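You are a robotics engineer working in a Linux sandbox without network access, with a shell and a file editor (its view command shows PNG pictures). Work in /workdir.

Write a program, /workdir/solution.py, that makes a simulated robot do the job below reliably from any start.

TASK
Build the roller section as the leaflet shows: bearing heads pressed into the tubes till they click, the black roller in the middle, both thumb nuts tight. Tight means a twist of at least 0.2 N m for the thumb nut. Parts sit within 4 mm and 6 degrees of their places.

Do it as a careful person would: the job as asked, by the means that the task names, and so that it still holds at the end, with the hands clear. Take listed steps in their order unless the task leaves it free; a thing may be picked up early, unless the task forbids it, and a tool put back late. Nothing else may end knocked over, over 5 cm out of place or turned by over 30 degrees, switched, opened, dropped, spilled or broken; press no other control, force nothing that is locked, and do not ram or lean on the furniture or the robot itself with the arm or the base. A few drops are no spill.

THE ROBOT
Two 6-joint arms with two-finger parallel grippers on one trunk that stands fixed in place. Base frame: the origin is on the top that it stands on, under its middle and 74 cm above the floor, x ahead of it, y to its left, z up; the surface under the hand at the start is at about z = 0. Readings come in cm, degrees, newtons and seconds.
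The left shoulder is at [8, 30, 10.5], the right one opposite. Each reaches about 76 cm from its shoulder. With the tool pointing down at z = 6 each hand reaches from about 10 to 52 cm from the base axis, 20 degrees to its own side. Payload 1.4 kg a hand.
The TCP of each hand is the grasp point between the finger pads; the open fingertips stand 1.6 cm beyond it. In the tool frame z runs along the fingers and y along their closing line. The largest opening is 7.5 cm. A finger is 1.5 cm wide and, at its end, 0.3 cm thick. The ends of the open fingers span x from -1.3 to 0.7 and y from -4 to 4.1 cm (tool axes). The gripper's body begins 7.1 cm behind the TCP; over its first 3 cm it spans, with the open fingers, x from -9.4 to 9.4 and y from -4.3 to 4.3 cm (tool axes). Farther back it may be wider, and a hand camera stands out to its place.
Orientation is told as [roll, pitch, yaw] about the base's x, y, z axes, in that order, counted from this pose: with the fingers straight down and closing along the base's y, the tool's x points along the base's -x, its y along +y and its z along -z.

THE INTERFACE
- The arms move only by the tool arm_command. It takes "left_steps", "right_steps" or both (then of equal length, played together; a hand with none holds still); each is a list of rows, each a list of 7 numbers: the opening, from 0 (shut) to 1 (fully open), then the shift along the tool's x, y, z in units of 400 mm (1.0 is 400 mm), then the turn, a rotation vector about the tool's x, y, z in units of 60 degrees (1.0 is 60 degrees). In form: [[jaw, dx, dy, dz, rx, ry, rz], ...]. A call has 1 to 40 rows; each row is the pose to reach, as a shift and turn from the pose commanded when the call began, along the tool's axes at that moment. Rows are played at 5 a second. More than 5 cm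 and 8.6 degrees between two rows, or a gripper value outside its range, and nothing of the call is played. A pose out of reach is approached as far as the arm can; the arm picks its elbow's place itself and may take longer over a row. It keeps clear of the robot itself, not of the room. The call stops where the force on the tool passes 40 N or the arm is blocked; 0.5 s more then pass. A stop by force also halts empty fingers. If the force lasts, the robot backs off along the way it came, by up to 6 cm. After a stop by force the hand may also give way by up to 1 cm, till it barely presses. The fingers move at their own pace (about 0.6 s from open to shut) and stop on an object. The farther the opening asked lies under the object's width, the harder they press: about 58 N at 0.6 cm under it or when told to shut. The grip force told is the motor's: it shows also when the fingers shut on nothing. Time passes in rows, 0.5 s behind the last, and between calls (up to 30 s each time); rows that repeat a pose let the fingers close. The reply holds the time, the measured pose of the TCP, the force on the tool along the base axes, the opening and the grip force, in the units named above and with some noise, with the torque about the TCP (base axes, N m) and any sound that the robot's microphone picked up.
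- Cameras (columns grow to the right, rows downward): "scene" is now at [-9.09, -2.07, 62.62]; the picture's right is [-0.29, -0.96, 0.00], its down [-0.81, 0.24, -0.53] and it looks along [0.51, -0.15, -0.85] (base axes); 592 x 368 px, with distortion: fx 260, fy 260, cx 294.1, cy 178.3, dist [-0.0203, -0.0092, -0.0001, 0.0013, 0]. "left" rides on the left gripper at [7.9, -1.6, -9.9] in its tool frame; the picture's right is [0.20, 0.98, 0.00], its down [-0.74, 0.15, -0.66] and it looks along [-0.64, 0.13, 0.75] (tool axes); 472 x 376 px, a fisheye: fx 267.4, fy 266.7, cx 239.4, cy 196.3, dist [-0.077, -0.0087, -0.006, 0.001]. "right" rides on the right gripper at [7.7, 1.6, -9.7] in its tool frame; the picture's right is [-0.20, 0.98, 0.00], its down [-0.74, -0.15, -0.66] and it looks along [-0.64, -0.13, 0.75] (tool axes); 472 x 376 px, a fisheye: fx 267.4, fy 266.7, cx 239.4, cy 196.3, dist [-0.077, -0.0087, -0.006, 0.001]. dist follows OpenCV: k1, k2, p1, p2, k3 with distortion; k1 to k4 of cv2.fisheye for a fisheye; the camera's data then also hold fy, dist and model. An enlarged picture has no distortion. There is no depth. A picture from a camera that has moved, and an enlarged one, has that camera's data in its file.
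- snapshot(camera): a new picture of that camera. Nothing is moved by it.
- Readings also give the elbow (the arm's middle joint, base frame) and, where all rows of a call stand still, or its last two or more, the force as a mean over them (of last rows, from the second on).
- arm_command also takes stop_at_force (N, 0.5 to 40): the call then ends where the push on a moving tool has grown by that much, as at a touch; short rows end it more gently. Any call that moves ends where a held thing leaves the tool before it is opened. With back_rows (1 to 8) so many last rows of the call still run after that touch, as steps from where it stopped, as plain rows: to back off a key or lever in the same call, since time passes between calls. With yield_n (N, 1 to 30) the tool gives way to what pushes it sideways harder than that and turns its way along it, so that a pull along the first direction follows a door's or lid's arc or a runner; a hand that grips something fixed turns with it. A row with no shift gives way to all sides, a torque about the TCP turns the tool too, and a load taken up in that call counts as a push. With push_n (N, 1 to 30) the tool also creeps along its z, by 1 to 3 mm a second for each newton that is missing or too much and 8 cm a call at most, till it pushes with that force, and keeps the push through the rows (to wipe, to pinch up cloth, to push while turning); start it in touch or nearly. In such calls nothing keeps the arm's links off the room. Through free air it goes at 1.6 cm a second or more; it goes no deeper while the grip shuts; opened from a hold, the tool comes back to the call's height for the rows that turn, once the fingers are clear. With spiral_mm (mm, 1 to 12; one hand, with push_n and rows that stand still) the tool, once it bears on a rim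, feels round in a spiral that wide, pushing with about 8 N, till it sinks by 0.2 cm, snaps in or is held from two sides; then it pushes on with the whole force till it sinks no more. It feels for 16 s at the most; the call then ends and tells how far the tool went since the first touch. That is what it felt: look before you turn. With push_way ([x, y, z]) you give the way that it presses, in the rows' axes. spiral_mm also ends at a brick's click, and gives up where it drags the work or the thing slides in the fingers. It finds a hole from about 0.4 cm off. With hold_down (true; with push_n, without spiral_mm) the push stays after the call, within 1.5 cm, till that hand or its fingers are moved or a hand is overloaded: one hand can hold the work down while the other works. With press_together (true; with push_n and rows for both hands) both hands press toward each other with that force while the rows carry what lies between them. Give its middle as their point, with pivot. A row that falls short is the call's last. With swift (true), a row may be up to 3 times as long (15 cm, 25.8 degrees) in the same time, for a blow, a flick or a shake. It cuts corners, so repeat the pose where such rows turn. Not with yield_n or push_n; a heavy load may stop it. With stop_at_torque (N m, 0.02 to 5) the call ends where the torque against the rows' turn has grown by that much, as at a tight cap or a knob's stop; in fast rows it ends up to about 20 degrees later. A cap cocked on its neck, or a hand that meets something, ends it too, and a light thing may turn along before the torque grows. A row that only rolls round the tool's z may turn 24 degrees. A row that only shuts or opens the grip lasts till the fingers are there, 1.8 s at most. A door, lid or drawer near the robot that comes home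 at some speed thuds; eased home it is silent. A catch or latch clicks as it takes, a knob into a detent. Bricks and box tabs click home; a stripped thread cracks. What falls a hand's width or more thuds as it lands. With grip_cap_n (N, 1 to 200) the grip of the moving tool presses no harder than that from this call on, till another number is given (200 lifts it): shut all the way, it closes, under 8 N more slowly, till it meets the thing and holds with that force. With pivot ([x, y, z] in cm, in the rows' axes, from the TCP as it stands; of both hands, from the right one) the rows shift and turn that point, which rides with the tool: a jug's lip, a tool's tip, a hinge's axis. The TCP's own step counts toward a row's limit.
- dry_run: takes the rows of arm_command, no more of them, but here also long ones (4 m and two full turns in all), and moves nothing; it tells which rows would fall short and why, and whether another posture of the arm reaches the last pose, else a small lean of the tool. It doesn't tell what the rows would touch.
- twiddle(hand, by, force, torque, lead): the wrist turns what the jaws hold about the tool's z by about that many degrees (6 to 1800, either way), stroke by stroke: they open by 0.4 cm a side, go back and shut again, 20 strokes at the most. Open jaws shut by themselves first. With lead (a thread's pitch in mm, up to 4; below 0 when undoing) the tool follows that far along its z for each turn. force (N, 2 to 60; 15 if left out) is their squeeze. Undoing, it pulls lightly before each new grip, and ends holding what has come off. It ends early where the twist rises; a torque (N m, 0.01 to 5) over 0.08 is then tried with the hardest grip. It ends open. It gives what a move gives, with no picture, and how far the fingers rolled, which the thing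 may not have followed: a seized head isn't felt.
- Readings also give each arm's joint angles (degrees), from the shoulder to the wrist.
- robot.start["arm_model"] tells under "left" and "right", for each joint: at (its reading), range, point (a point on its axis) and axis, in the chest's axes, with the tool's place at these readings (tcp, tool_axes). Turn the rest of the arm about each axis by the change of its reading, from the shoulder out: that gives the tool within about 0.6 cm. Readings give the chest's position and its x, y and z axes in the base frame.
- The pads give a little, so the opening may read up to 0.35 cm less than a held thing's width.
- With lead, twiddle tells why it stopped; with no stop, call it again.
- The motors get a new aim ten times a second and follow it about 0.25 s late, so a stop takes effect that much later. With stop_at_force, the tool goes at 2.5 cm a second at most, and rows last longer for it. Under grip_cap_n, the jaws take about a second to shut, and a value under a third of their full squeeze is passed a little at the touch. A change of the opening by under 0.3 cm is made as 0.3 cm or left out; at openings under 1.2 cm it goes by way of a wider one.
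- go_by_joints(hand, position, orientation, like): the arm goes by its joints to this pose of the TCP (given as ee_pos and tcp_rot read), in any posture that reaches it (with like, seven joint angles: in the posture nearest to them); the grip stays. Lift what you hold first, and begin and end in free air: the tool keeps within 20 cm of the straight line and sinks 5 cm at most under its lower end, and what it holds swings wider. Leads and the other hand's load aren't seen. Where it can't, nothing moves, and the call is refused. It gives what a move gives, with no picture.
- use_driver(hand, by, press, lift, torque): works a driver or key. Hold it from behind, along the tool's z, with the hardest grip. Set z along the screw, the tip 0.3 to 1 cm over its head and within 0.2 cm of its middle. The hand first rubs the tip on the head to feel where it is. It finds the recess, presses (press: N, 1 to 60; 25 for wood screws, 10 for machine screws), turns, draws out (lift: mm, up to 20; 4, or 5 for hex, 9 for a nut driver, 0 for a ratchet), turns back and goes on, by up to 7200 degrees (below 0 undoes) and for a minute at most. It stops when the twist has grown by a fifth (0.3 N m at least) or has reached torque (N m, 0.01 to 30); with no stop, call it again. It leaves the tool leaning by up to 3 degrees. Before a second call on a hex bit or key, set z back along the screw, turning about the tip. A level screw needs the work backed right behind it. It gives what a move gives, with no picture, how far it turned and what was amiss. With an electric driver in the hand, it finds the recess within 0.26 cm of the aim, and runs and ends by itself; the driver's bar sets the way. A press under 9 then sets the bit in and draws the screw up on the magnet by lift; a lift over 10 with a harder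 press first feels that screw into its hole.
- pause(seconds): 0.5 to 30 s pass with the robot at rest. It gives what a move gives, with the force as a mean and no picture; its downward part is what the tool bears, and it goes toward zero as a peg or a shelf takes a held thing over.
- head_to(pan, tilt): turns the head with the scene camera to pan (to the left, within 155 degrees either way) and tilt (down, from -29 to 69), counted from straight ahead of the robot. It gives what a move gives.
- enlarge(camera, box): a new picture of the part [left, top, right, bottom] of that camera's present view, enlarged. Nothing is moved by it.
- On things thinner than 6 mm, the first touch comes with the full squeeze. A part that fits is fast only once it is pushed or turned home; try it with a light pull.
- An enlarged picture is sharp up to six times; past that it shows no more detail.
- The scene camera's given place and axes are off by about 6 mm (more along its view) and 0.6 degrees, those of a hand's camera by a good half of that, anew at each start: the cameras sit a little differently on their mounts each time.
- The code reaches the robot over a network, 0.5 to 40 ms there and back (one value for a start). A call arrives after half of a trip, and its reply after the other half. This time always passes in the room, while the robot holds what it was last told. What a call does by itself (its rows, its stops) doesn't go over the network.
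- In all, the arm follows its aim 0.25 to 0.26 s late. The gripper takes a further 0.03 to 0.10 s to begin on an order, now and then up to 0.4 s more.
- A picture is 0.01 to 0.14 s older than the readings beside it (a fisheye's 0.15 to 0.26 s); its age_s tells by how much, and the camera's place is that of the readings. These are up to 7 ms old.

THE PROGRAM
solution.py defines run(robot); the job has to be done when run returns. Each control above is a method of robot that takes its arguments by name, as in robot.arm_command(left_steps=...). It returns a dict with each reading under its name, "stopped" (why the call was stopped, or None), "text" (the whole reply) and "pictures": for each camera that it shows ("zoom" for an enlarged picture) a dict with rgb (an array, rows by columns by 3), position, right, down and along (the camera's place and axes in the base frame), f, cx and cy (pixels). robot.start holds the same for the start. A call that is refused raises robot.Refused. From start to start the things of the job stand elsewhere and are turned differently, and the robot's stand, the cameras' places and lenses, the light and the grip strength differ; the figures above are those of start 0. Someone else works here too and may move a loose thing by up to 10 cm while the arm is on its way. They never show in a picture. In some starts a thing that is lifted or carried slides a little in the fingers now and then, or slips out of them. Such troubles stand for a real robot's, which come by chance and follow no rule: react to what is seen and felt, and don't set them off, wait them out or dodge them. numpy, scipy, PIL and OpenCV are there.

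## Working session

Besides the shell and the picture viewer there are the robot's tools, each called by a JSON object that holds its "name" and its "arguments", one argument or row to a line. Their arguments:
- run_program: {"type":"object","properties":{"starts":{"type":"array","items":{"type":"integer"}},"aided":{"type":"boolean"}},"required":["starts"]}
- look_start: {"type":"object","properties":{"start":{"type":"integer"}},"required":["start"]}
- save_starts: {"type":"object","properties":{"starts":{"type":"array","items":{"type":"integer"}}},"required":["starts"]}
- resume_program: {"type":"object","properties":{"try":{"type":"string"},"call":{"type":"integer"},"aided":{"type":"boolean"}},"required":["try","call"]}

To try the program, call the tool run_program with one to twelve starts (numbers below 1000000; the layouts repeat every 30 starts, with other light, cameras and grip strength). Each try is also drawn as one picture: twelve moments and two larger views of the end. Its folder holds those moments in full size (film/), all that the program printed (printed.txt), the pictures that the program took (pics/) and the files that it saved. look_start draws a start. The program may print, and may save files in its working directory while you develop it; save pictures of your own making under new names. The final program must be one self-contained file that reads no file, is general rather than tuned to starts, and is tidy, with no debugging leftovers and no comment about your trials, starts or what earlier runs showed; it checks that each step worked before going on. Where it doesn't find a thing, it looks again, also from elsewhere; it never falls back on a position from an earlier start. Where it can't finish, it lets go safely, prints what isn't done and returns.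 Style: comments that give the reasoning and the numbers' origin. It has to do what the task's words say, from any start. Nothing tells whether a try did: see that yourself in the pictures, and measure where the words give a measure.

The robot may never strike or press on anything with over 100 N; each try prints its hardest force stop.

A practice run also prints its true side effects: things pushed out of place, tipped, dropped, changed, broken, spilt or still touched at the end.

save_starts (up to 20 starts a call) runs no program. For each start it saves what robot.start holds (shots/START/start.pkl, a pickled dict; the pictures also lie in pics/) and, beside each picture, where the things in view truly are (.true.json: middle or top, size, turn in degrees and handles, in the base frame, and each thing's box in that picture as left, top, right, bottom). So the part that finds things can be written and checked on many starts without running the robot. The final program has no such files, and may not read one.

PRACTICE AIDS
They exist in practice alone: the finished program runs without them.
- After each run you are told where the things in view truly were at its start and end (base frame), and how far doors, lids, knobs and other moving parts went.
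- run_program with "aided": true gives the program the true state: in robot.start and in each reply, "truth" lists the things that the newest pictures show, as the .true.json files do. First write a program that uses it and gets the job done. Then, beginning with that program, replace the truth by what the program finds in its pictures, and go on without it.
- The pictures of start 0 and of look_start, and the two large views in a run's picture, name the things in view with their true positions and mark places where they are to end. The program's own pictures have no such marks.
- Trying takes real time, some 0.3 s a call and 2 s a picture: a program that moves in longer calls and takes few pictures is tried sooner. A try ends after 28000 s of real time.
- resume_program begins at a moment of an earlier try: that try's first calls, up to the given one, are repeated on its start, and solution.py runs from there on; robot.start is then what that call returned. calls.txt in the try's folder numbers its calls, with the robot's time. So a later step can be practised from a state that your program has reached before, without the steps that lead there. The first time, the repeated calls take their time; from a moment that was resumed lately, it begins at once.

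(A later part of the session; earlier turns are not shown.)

{"name": "run_program", "arguments": {
  "starts": [240,243,247,250,254,256,261,263,266,269]
}}

```text
start 240: the program ran to its end; ended at 2217 s after 1282 calls; force stops 0; side effects: none; picture: runs/048_start240/film.png
truly, at the start (base frame, cm): roller frame middle [39.2, -6.9, 4.4], turned -92.0 degrees; steel roller tube middle [45.9, 14.6, 3.7], turned 2.0 degrees; rubber roller tube middle [29.9, 14.0, 3.7], turned 2.0 degrees; steel roller tube middle [37.9, 14.3, 3.7], turned 2.0 degrees; side guide middle [29.4, -40.9, 2.4], turned 98.0 degrees; side guide middle [37.9, -50.7, 2.1], turned 113.0 degrees; bearing head middle [48.0, -22.8, 3.1], turned -136.0 degrees; bearing head middle [48.1, -34.1, 3.1], turned -168.0 degrees; bearing head middle [39.2, -24.6, 3.1], turned -107.0 degrees; bearing head middle [38.0, -33.5, 3.1], turned 90.0 degrees; bearing head middle [30.0, -25.7, 3.1], turned 90.0 degrees; bearing head middle [30.0, -33.5, 3.1], turned 90.0 degrees; thumb nut middle [28.9, 34.0, 1.2], turned -170.0 degrees; thumb nut middle [30.1, 24.5, 2.1], turned 92.0 degrees; bearing board middle [37.5, -35.5, 0.6], turned -90.0 degrees; tube board middle [37.3, 19.8, 1.8], turned -88.0 degrees
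truly, at the end (base frame, cm): roller frame middle [39.2, -6.9, 4.4], turned -92.0 degrees; steel roller tube middle [31.7, -6.6, 4.1], turned 178.0 degrees; rubber roller tube middle [39.1, -7.0, 4.1], turned -2.0 degrees; steel roller tube middle [46.7, -7.3, 4.1], turned -3.0 degrees; side guide middle [38.8, -15.2, 6.2], turned 88.0 degrees; side guide middle [39.5, 1.4, 6.2], turned 87.0 degrees; bearing head middle [46.3, -14.3, 4.1], turned -3.0 degrees; bearing head middle [39.4, 0.1, 4.1], turned -2.0 degrees; bearing head middle [47.0, -0.3, 4.1], turned 177.0 degrees; bearing head middle [31.9, 0.4, 4.1], turned -2.0 degrees; bearing head middle [31.4, -13.7, 4.1], turned 178.0 degrees; bearing head middle [38.9, -14.0, 4.1], turned 178.0 degrees; thumb nut middle [35.8, 1.4, 8.3], turned 19.0 degrees; thumb nut middle [42.6, -15.2, 8.3], turned -72.0 degrees
the first steel roller: the left arm stopped: stopped in row 12 (left hand): the held thing left the tool; the commanded pose is now the measured one
the black roller: the right arm stopped: stopped in row 10 (right hand): the held thing left the tool; the commanded pose is now the measured one
the black roller: the right arm stopped: stopped in row 9 (right hand): the held thing left the tool; the commanded pose is now the measured one
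the black roller: the black tube has left the fingers
The roller section is built.

start 243: the program ran to its end; ended at 1842 s after 1097 calls; force stops 0; side effects: none; picture: runs/048_start243/film.png
truly, at the start (base frame, cm): roller frame middle [34.3, -4.5, 4.4], turned -86.0 degrees; steel roller tube middle [42.0, 19.8, 3.7], turned 0.0 degrees; rubber roller tube middle [26.0, 19.7, 3.7], turned 0.0 degrees; steel roller tube middle [34.0, 19.8, 3.7], turned 0.0 degrees; side guide middle [31.9, -36.3, 2.4], turned -93.0 degrees; side guide middle [37.6, -42.6, 2.4], turned 100.0 degrees; bearing head middle [40.7, -21.7, 3.1], turned 87.0 degrees; bearing head middle [40.3, -29.5, 3.1], turned 87.0 degrees; bearing head middle [29.3, -21.5, 3.1], turned -168.0 degrees; bearing head middle [32.3, -29.1, 3.1], turned 87.0 degrees; bearing head middle [20.0, -21.4, 3.1], turned 93.0 degrees; bearing head middle [24.3, -28.7, 3.1], turned 87.0 degrees; thumb nut middle [33.8, 34.0, 2.1], turned 29.0 degrees; thumb nut middle [28.0, 31.1, 2.1], turned 175.0 degrees; tube board middle [33.6, 25.3, 1.8], turned -90.0 degrees; bearing board middle [31.7, -31.1, 0.6], turned -93.0 degrees
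truly, at the end (base frame, cm): roller frame middle [34.3, -4.5, 4.4], turned -86.0 degrees; steel roller tube middle [26.9, -5.1, 4.1], turned 4.0 degrees; rubber roller tube middle [34.3, -4.6, 4.1], turned -176.0 degrees; steel roller tube middle [41.8, -4.0, 4.1], turned 4.0 degrees; side guide middle [33.8, 3.8, 6.2], turned -86.0 degrees; side guide middle [34.9, -12.7, 6.2], turned 94.0 degrees; bearing head middle [41.4, 3.0, 4.1], turned -176.0 degrees; bearing head middle [42.3, -11.1, 4.1], turned -176.0 degrees; bearing head middle [34.8, -11.6, 4.1], turned -176.0 degrees; bearing head middle [33.8, 2.5, 4.1], turned 4.0 degrees; bearing head middle [26.4, 2.0, 4.1], turned 4.0 degrees; bearing head middle [27.3, -12.1, 4.1], turned -176.0 degrees; thumb nut middle [38.6, -12.4, 8.3], turned -68.0 degrees; thumb nut middle [30.0, 3.4, 8.3], turned 83.0 degrees; orange wiper middle [30.2, 50.7, 1.9], its own corners [[20.3, 48.6, 2.6], [21.5, 56.3, 0.1], [40.1, 60.6, 0.1], [27.3, 46.2, 1.0]], 28% lying open
The roller section is built.

start 247: the program ran to its end; ended at 1996 s after 1199 calls; force stops 0; side effects: none; picture: runs/048_start247/film.png
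truly, at the start (base frame, cm): roller frame middle [35.5, -7.8, 4.4], turned 110.0 degrees; steel roller tube middle [45.8, 14.0, 3.7], turned 0.0 degrees; rubber roller tube middle [29.8, 14.0, 3.7], turned 0.0 degrees; steel roller tube middle [37.8, 14.0, 3.7], turned 0.0 degrees; side guide middle [37.8, -41.6, 2.4], turned -87.0 degrees; side guide middle [38.1, -47.1, 2.4], turned -87.0 degrees; bearing head middle [45.1, -26.3, 3.1], turned 93.0 degrees; bearing head middle [47.8, -34.4, 3.1], turned -166.0 degrees; bearing head middle [37.2, -26.6, 3.1], turned 93.0 degrees; bearing head middle [37.1, -36.3, 3.1], turned -81.0 degrees; bearing head middle [29.2, -27.0, 3.1], turned 93.0 degrees; bearing head middle [29.5, -34.8, 3.1], turned 93.0 degrees; thumb nut middle [41.0, 32.0, 2.1], turned 33.0 degrees; thumb nut middle [31.2, 25.4, 2.1], turned 41.0 degrees; bearing board middle [37.1, -36.5, 0.6], turned -87.0 degrees; tube board middle [37.5, 19.5, 1.8], turned -90.0 degrees
truly, at the end (base frame, cm): roller frame middle [35.5, -7.8, 4.4], turned 110.0 degrees; steel roller tube middle [28.5, -10.4, 4.1], turned 20.0 degrees; rubber roller tube middle [35.5, -7.8, 4.1], turned 21.0 degrees; steel roller tube middle [42.6, -5.3, 4.1], turned -160.0 degrees; side guide middle [32.7, 0.0, 6.2], turned -70.0 degrees; side guide middle [38.3, -15.6, 6.2], turned -70.0 degrees; bearing head middle [33.1, -1.3, 4.1], turned 21.0 degrees; bearing head middle [30.9, -17.0, 4.1], turned -160.0 degrees; bearing head middle [38.0, -14.4, 4.1], turned -159.0 degrees; bearing head middle [40.1, 1.3, 4.1], turned -160.0 degrees; bearing head middle [26.1, -3.8, 4.1], turned 20.0 degrees; bearing head middle [45.0, -11.9, 4.1], turned -160.0 degrees; thumb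 nut middle [41.9, -14.2, 8.3], turned -43.0 degrees; thumb nut middle [29.1, -1.4, 8.3], turned -42.0 degrees
The roller section is built.

start 250: the program ran to its end; ended at 1964 s after 1198 calls; force stops 0; side effects: none; picture: runs/048_start250/film.png
truly, at the start (base frame, cm): roller frame middle [35.0, -3.8, 4.4], turned -82.0 degrees; steel roller tube middle [42.2, 20.4, 3.7], turned -1.0 degrees; rubber roller tube middle [26.2, 20.6, 3.7], turned -1.0 degrees; steel roller tube middle [34.2, 20.5, 3.7], turned -1.0 degrees; side guide middle [33.0, -35.7, 2.4], turned -90.0 degrees; side guide middle [27.3, -46.9, 1.2], turned -91.0 degrees; bearing head middle [41.0, -20.7, 3.1], turned 90.0 degrees; bearing head middle [42.2, -29.4, 3.1], turned 171.0 degrees; bearing head middle [33.0, -20.7, 3.1], turned 90.0 degrees; bearing head middle [33.0, -28.5, 3.1], turned 90.0 degrees; bearing head middle [25.0, -20.7, 3.1], turned 90.0 degrees; bearing head middle [21.5, -29.7, 3.1], turned -116.0 degrees; thumb nut middle [21.3, 37.5, 2.1], turned 117.0 degrees; thumb nut middle [32.6, 30.6, 2.1], turned 31.0 degrees; tube board middle [33.9, 26.0, 1.8], turned -91.0 degrees; bearing board middle [32.5, -30.5, 0.6], turned -90.0 degrees
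truly, at the end (base frame, cm): roller frame middle [34.9, -3.8, 4.4], turned -83.0 degrees; steel roller tube middle [27.5, -4.9, 4.1], turned 7.0 degrees; rubber roller tube middle [34.9, -3.9, 4.1], turned -172.0 degrees; steel roller tube middle [42.4, -2.9, 4.1], turned -165.0 degrees; side guide middle [36.0, -12.1, 6.2], turned -83.0 degrees; side guide middle [33.9, 4.4, 6.2], turned -83.0 degrees; bearing head middle [41.5, 4.0, 4.1], turned 8.0 degrees; bearing head middle [43.3, -9.9, 4.1], turned -172.0 degrees; bearing head middle [35.9, -10.9, 4.1], turned -172.0 degrees; bearing head middle [34.0, 3.1, 4.1], turned 8.0 degrees; bearing head middle [26.6, 2.1, 4.1], turned 7.0 degrees; bearing head middle [28.4, -11.8, 4.1], turned 7.0 degrees; thumb nut middle [30.2, 3.8, 8.3], turned -20.0 degrees; thumb nut middle [39.7, -11.5, 8.3], turned -85.0 degrees; orange wiper middle [30.2, 50.7, 1.9], its own corners [[20.3, 48.6, 2.6], [21.5, 56.3, 0.1], [40.1, 60.6, 0.1], [27.3, 46.2, 1.0]], 28% lying open
The roller section is built.

start 254: the program ran to its end; ended at 1913 s after 1117 calls; force stops 0; side effects: none; picture: runs/048_start254/film.png
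truly, at the start (base frame, cm): roller frame middle [25.7, -12.8, 4.4], turned 174.0 degrees; steel roller tube middle [46.0, 10.2, 3.7], turned 3.0 degrees; rubber roller tube middle [30.1, 9.4, 3.7], turned 3.0 degrees; steel roller tube middle [38.0, 9.8, 3.7], turned 3.0 degrees; side guide middle [38.0, -45.7, 2.4], turned -90.0 degrees; side guide middle [34.7, -55.8, 2.1], turned -68.0 degrees; bearing head middle [48.2, -30.9, 3.1], turned -180.0 degrees; bearing head middle [46.0, -38.5, 3.1], turned 90.0 degrees; bearing head middle [38.0, -30.7, 3.1], turned 90.0 degrees; bearing head middle [38.0, -38.5, 3.1], turned 90.0 degrees; bearing head middle [26.4, -30.0, 3.1], turned 138.0 degrees; bearing head middle [30.0, -38.5, 3.1], turned 90.0 degrees; thumb nut middle [23.0, 22.9, 1.3], turned 101.0 degrees; thumb nut middle [36.5, 21.0, 2.1], turned 7.0 degrees; orange wiper middle [35.2, 40.7, 1.9], its own corners [[25.3, 38.6, 2.6], [26.5, 46.3, 0.1], [45.1, 50.6, 0.1], [32.3, 36.2, 1.0]], 28% lying open; tube board middle [37.4, 15.3, 1.8], turned -87.0 degrees
truly, at the end (base frame, cm): roller frame middle [25.7, -12.7, 4.4], turned 174.0 degrees; steel roller tube middle [26.4, -5.2, 4.1], turned 84.0 degrees; rubber roller tube middle [25.6, -12.7, 4.1], turned 84.0 degrees; steel roller tube middle [24.9, -20.2, 4.1], turned -95.0 degrees; side guide middle [17.5, -11.9, 6.2], turned -6.0 degrees; side guide middle [33.9, -13.5, 6.2], turned -6.0 degrees; bearing head middle [31.9, -20.9, 4.1], turned 84.0 degrees; bearing head middle [18.6, -12.0, 4.1], turned 84.0 degrees; bearing head middle [17.9, -19.5, 4.1], turned 85.0 degrees; bearing head middle [32.6, -13.4, 4.1], turned 83.0 degrees; bearing head middle [33.4, -5.9, 4.1], turned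 -96.0 degrees; bearing head middle [19.4, -4.5, 4.1], turned 84.0 degrees; thumb nut middle [34.2, -9.8, 8.3], turned -104.0 degrees; thumb nut middle [17.2, -15.7, 8.3], turned -103.0 degrees
The roller section is built.

start 256: the program ran to its end; ended at 1990 s after 1192 calls; force stops 0; side effects: none; picture: runs/048_start256/film.png
truly, at the start (base frame, cm): roller frame middle [34.0, 2.7, 4.4], turned -99.0 degrees; steel roller tube middle [45.8, 24.0, 3.7], turned 0.0 degrees; rubber roller tube middle [29.8, 24.0, 3.7], turned 0.0 degrees; steel roller tube middle [37.8, 24.0, 3.7], turned 0.0 degrees; side guide middle [38.0, -30.7, 2.4], turned -90.0 degrees; side guide middle [44.4, -37.2, 2.4], turned 75.0 degrees; bearing head middle [46.0, -15.7, 3.1], turned 90.0 degrees; bearing head middle [46.0, -23.5, 3.1], turned 90.0 degrees; bearing head middle [38.0, -15.7, 3.1], turned 90.0 degrees; bearing head middle [38.7, -25.1, 3.1], turned -6.0 degrees; bearing head middle [30.0, -15.7, 3.1], turned 90.0 degrees; bearing head middle [24.8, -22.6, 3.1], turned 19.0 degrees; thumb nut middle [33.6, 44.7, 0.9], turned -77.0 degrees; thumb nut middle [38.5, 36.5, 2.1], turned 87.0 degrees; tube board middle [37.5, 29.5, 1.8], turned -90.0 degrees; bearing board middle [37.5, -25.5, 0.6], turned -90.0 degrees
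truly, at the end (base frame, cm): roller frame middle [34.0, 2.7, 4.4], turned -99.0 degrees; steel roller tube middle [26.6, 3.8, 4.1], turned -9.0 degrees; rubber roller tube middle [34.0, 2.6, 4.1], turned -9.0 degrees; steel roller tube middle [41.4, 1.4, 4.1], turned 171.0 degrees; side guide middle [32.7, -5.5, 6.2], turned -99.0 degrees; side guide middle [35.3, 10.8, 6.2], turned 81.0 degrees; bearing head middle [42.4, 8.4, 4.1], turned -9.0 degrees; bearing head middle [35.0, 9.6, 4.1], turned -9.0 degrees; bearing head middle [32.9, -4.4, 4.1], turned -9.0 degrees; bearing head middle [27.7, 10.7, 4.1], turned 171.0 degrees; bearing head middle [40.3, -5.5, 4.1], turned -9.0 degrees; bearing head middle [25.5, -3.2, 4.1], turned 171.0 degrees; thumb nut middle [31.6, 11.3, 8.3], turned 113.0 degrees; thumb nut middle [36.4, -6.0, 8.3], turned -18.0 degrees; orange wiper middle [35.2, 55.7, 1.9], its own corners [[25.3, 53.6, 2.6], [26.5, 61.3, 0.1], [45.1, 65.6, 0.1], [32.4, 51.4, 1.0]], 28% lying open
the second steel roller: the right arm stopped: stopped in row 8 (right hand): the held thing left the tool; the commanded pose is now the measured one
the first thumb nut: the left arm stopped: stopped in row 9 (left hand): the held thing left the tool; the commanded pose is now the measured one
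The roller section is built.

start 261: the program ran to its end; ended at 2007 s after 1227 calls; force stops 0; side effects: none; picture: runs/048_start261/film.png
truly, at the start (base frame, cm): roller frame middle [39.5, -7.0, 4.4], turned -96.0 degrees; steel roller tube middle [46.6, 13.1, 3.7], turned -3.0 degrees; rubber roller tube middle [30.7, 13.8, 3.7], turned -3.0 degrees; steel roller tube middle [38.7, 13.4, 3.7], turned -3.0 degrees; side guide middle [37.7, -40.5, 2.4], turned -91.0 degrees; side guide middle [37.6, -46.0, 2.4], turned -91.0 degrees; bearing head middle [46.4, -23.9, 3.1], turned -174.0 degrees; bearing head middle [45.8, -33.4, 3.1], turned 89.0 degrees; bearing head middle [39.0, -22.7, 3.1], turned 34.0 degrees; bearing head middle [37.8, -33.3, 3.1], turned 89.0 degrees; bearing head middle [26.5, -26.4, 3.1], turned -172.0 degrees; bearing head middle [27.1, -35.5, 3.1], turned -88.0 degrees; thumb nut middle [36.1, 32.5, 2.1], turned 145.0 degrees; thumb nut middle [37.5, 25.9, 2.1], turned -87.0 degrees; bearing board middle [37.2, -35.3, 0.6], turned -91.0 degrees; tube board middle [38.6, 19.0, 1.8], turned -93.0 degrees
truly, at the end (base frame, cm): roller frame middle [39.4, -7.0, 4.4], turned -96.0 degrees; steel roller tube middle [32.0, -6.2, 4.1], turned 174.0 degrees; rubber roller tube middle [39.4, -7.1, 4.1], turned -7.0 degrees; steel roller tube middle [46.9, -7.9, 4.1], turned -6.0 degrees; side guide middle [38.6, -15.3, 6.2], turned -96.0 degrees; side guide middle [40.3, 1.2, 6.2], turned -96.0 degrees; bearing head middle [40.2, -0.1, 4.1], turned -6.0 degrees; bearing head middle [47.6, -0.9, 4.1], turned -6.0 degrees; bearing head middle [46.1, -14.9, 4.1], turned -6.0 degrees; bearing head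 middle [38.6, -14.1, 4.1], turned 174.0 degrees; bearing head middle [32.8, 0.8, 4.1], turned -6.0 degrees; bearing head middle [31.2, -13.2, 4.1], turned -6.0 degrees; thumb nut middle [42.3, -15.6, 8.3], turned -36.0 degrees; thumb nut middle [36.6, 1.5, 8.3], turned -163.0 degrees
The roller section is built.

start 263: the program ran to its end; ended at 2045 s after 1199 calls; force stops 0; side effects: none; picture: runs/048_start263/film.png
truly, at the start (base frame, cm): roller frame middle [27.2, -6.4, 4.4], turned -98.0 degrees; steel roller tube middle [35.8, 14.0, 3.7], turned 0.0 degrees; rubber roller tube middle [19.8, 14.0, 3.7], turned 0.0 degrees; steel roller tube middle [27.8, 14.0, 3.7], turned 0.0 degrees; side guide middle [28.0, -40.7, 2.4], turned -90.0 degrees; side guide middle [23.6, -48.1, 2.4], turned -70.0 degrees; bearing head middle [36.0, -25.7, 3.1], turned 90.0 degrees; bearing head middle [36.0, -33.5, 3.1], turned 90.0 degrees; bearing head middle [22.5, -24.0, 3.1], turned -78.0 degrees; bearing head middle [28.0, -33.5, 3.1], turned 90.0 degrees; bearing head middle [13.3, -23.0, 2.7], turned 67.0 degrees; thumb nut middle [27.3, 27.3, 2.1], turned -178.0 degrees; thumb nut middle [36.0, 23.6, 2.1], turned -57.0 degrees; bearing board middle [27.5, -35.5, 0.6], turned -90.0 degrees; tube board middle [27.5, 19.5, 1.8], turned -90.0 degrees; blue t-shirt middle [47.2, 47.6, 4.6], its own corners (two of the hem, then the upper outer ends) [[37.3, 51.9, 0.2], [40.5, 50.0, 0.1], [37.5, 43.6, 3.1], [37.5, 45.1, 0.4]], the middle of its top edge [53.0, 45.4, 7.9], 13% lying open
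truly, at the end (base frame, cm): roller frame middle [27.2, -6.4, 4.4], turned -98.0 degrees; steel roller tube middle [19.8, -5.5, 4.1], turned 173.0 degrees; rubber roller tube middle [27.2, -6.5, 4.1], turned -8.0 degrees; steel roller tube middle [34.6, -7.5, 4.1], turned -8.0 degrees; side guide middle [26.0, -14.6, 6.2], turned -98.0 degrees; side guide middle [28.3, 1.7, 6.2], turned 82.0 degrees; bearing head middle [35.5, -0.5, 4.1], turned -8.0 degrees; bearing head middle [33.7, -14.5, 4.1], turned 173.0 degrees; bearing head middle [26.3, -13.5, 4.1], turned -7.0 degrees; bearing head middle [28.1, 0.5, 4.1], turned -7.0 degrees; bearing head middle [20.7, 1.5, 4.1], turned 173.0 degrees; bearing head middle [18.9, -12.5, 4.1], turned 173.0 degrees; thumb nut middle [29.8, -15.1, 8.3], turned 65.0 degrees; thumb nut middle [24.6, 2.2, 8.3], turned -120.0 degrees; orange wiper middle [25.2, 45.7, 1.9], its own corners [[15.3, 43.6, 2.6], [16.5, 51.3, 0.1], [35.1, 55.6, 0.1], [22.3, 41.2, 1.0]], 28% lying open; bearing board middle [27.5, -35.5, 0.6], turned -90.0 degrees
The roller section is built.

start 266: the program ran to its end; ended at 1897 s after 1124 calls; force stops 0; side effects: none; picture: runs/048_start266/film.png
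truly, at the start (base frame, cm): roller frame middle [36.0, -5.7, 4.4], turned -90.0 degrees; steel roller tube middle [45.8, 14.0, 3.7], turned 0.0 degrees; rubber roller tube middle [29.8, 14.0, 3.7], turned 0.0 degrees; steel roller tube middle [37.8, 14.0, 3.7], turned 0.0 degrees; side guide middle [38.9, -40.3, 2.4], turned -88.0 degrees; side guide middle [33.8, -49.9, 2.2], turned 110.0 degrees; bearing head middle [44.4, -23.2, 3.1], turned -165.0 degrees; bearing head middle [46.7, -32.8, 3.1], turned 92.0 degrees; bearing head middle [35.9, -24.5, 3.1], turned -39.0 degrees; bearing head middle [38.7, -33.1, 3.1], turned 92.0 degrees; bearing head middle [25.2, -24.2, 3.1], turned -119.0 degrees; bearing head middle [30.7, -33.4, 3.1], turned 92.0 degrees; thumb nut middle [34.8, 27.3, 2.1], turned -75.0 degrees; thumb nut middle [30.5, 24.5, 2.1], turned 90.0 degrees; bearing board middle [38.2, -35.1, 0.6], turned -88.0 degrees; tube board middle [37.5, 19.5, 1.8], turned -90.0 degrees
truly, at the end (base frame, cm): roller frame middle [36.0, -5.7, 4.4], turned -90.0 degrees; steel roller tube middle [28.5, -5.8, 4.1], turned 1.0 degrees; rubber roller tube middle [36.0, -5.8, 4.1], turned -179.0 degrees; steel roller tube middle [43.5, -5.7, 4.1], turned 1.0 degrees; side guide middle [35.9, 2.6, 6.2], turned -90.0 degrees; side guide middle [36.0, -14.0, 6.2], turned 90.0 degrees; bearing head middle [43.6, -12.8, 4.1], turned -179.0 degrees; bearing head middle [35.9, 1.3, 4.1], turned 1.0 degrees; bearing head middle [43.4, 1.3, 4.1], turned -179.0 degrees; bearing head middle [36.1, -12.8, 4.1], turned -179.0 degrees; bearing head middle [28.6, -12.8, 4.1], turned 1.0 degrees; bearing head middle [28.4, 1.2, 4.1], turned 1.0 degrees; thumb nut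 middle [39.8, -13.9, 8.3], turned 126.0 degrees; thumb nut middle [32.2, 2.5, 8.3], turned -8.0 degrees; orange wiper middle [35.2, 45.7, 1.9], its own corners [[25.3, 43.6, 2.6], [26.5, 51.3, 0.1], [45.1, 55.6, 0.1], [32.3, 41.2, 1.0]], 28% lying open
The roller section is built.

start 269: the program ran to its end; ended at 1962 s after 1177 calls; force stops 0; side effects: none; picture: runs/048_start269/film.png
truly, at the start (base frame, cm): roller frame middle [27.6, -6.7, 4.4], turned -89.0 degrees; steel roller tube middle [36.3, 13.7, 3.7], turned -3.0 degrees; rubber roller tube middle [20.4, 14.5, 3.7], turned -3.0 degrees; steel roller tube middle [28.3, 14.1, 3.7], turned -3.0 degrees; side guide middle [26.5, -40.0, 2.4], turned -93.0 degrees; side guide middle [36.0, -46.0, 2.4], turned -91.0 degrees; bearing head middle [36.7, -24.7, 3.1], turned -98.0 degrees; bearing head middle [38.4, -33.1, 3.1], turned -79.0 degrees; bearing head middle [27.3, -25.0, 3.1], turned 87.0 degrees; bearing head middle [26.9, -32.8, 3.1], turned 87.0 degrees; bearing head middle [15.9, -23.3, 3.1], turned -33.0 degrees; bearing head middle [18.9, -32.4, 3.1], turned 87.0 degrees; thumb nut middle [24.8, 34.8, 0.9], turned -168.0 degrees; thumb nut middle [21.6, 25.0, 2.1], turned 87.0 degrees; tube board middle [28.3, 19.6, 1.8], turned -93.0 degrees; bearing board middle [26.3, -34.7, 0.6], turned -93.0 degrees
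truly, at the end (base frame, cm): roller frame middle [27.6, -6.7, 4.4], turned -89.0 degrees; steel roller tube middle [20.1, -6.9, 4.1], turned 1.0 degrees; rubber roller tube middle [27.6, -6.7, 4.1], turned 2.0 degrees; steel roller tube middle [35.1, -6.6, 4.1], turned -179.0 degrees; side guide middle [27.5, 1.6, 6.2], turned -89.0 degrees; side guide middle [27.8, -15.0, 6.2], turned -89.0 degrees; bearing head middle [35.0, 0.4, 4.1], turned -179.0 degrees; bearing head middle [35.2, -13.7, 4.1], turned 1.0 degrees; bearing head middle [27.4, 0.3, 4.1], turned 1.0 degrees; bearing head middle [27.8, -13.8, 4.1], turned -179.0 degrees; bearing head middle [20.2, -13.9, 4.1], turned 1.0 degrees; bearing head middle [20.0, 0.2, 4.1], turned 1.0 degrees; thumb nut middle [31.5, -14.8, 8.3], turned 8.0 degrees; thumb nut middle [23.7, 1.4, 8.3], turned -29.0 degrees; orange wiper middle [25.2, 45.7, 1.9], its own corners [[15.3, 43.6, 2.6], [16.5, 51.3, 0.1], [35.1, 55.6, 0.1], [22.3, 41.2, 1.0]], 28% lying open; bearing board middle [26.3, -34.7, 0.6], turned -93.0 degrees
The roller section is built.
```

```bash
cd /workdir && cmp solution.py tmp/final_048.py && echo same && wc -l solution.py && ls runs | tail -15 && ls runs/048_start240
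```

```text
same
2452 solution.py
043_start173
044_start173
045_start173
046_start134
047_start134
048_start240
048_start243
048_start247
048_start250
048_start254
048_start256
048_start261
048_start263
048_start266
048_start269
calls.txt
film
film.png
pics
printed.txt
solution.py
```

View /workdir/runs/048_start240/film.png

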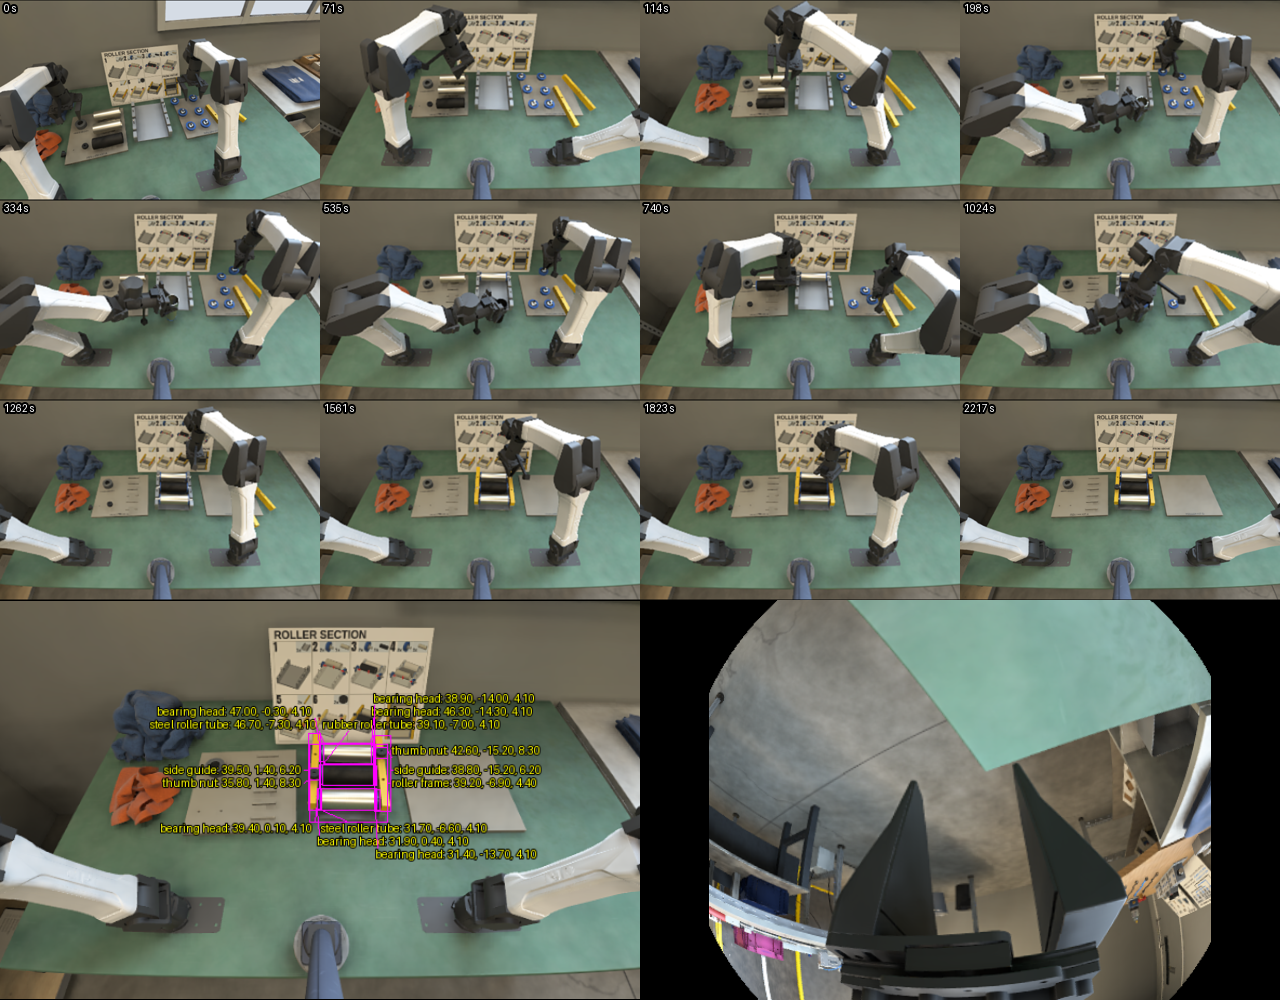

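View /workdir/runs/048_start256/film.png

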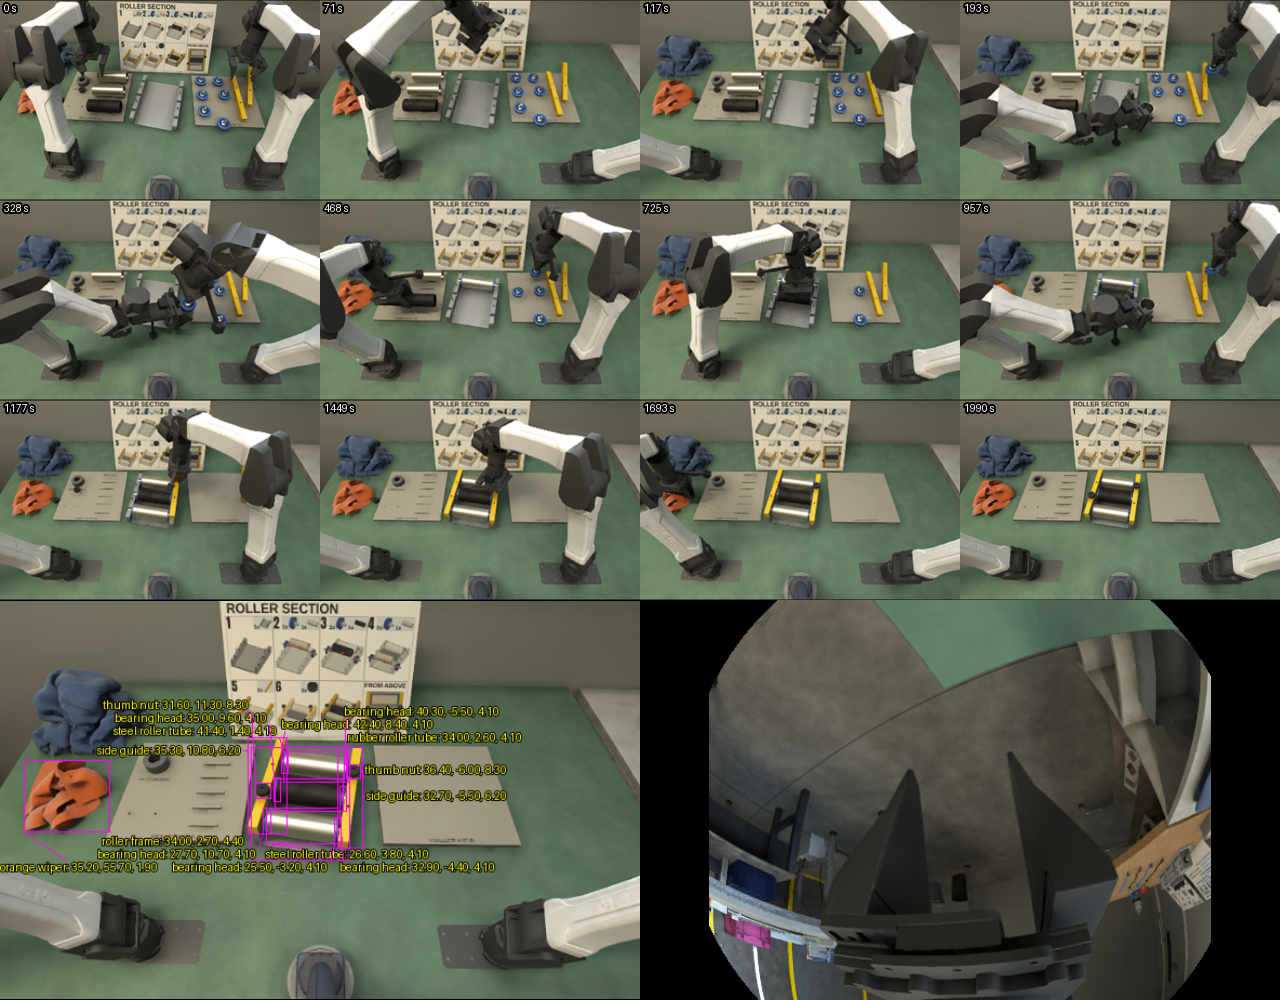

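```bash
cd /workdir && for d in runs/048_*; do echo "== $d"; cmp $d/solution.py solution.py && cat $d/printed.txt | cut -c1-220; done
```

```text
== runs/048_start240
the first steel roller: the left arm stopped: stopped in row 12 (left hand): the held thing left the tool; the commanded pose is now the measured one
the black roller: the right arm stopped: stopped in row 10 (right hand): the held thing left the tool; the commanded pose is now the measured one
the black roller: the right arm stopped: stopped in row 9 (right hand): the held thing left the tool; the commanded pose is now the measured one
the black roller: the black tube has left the fingers
The roller section is built.
== runs/048_start243
The roller section is built.
== runs/048_start247
The roller section is built.
== runs/048_start250
The roller section is built.
== runs/048_start254
The roller section is built.
== runs/048_start256
the second steel roller: the right arm stopped: stopped in row 8 (right hand): the held thing left the tool; the commanded pose is now the measured one
the first thumb nut: the left arm stopped: stopped in row 9 (left hand): the held thing left the tool; the commanded pose is now the measured one
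The roller section is built.
== runs/048_start261
The roller section is built.
== runs/048_start263
The roller section is built.
== runs/048_start266
The roller section is built.
== runs/048_start269
The roller section is built.
```

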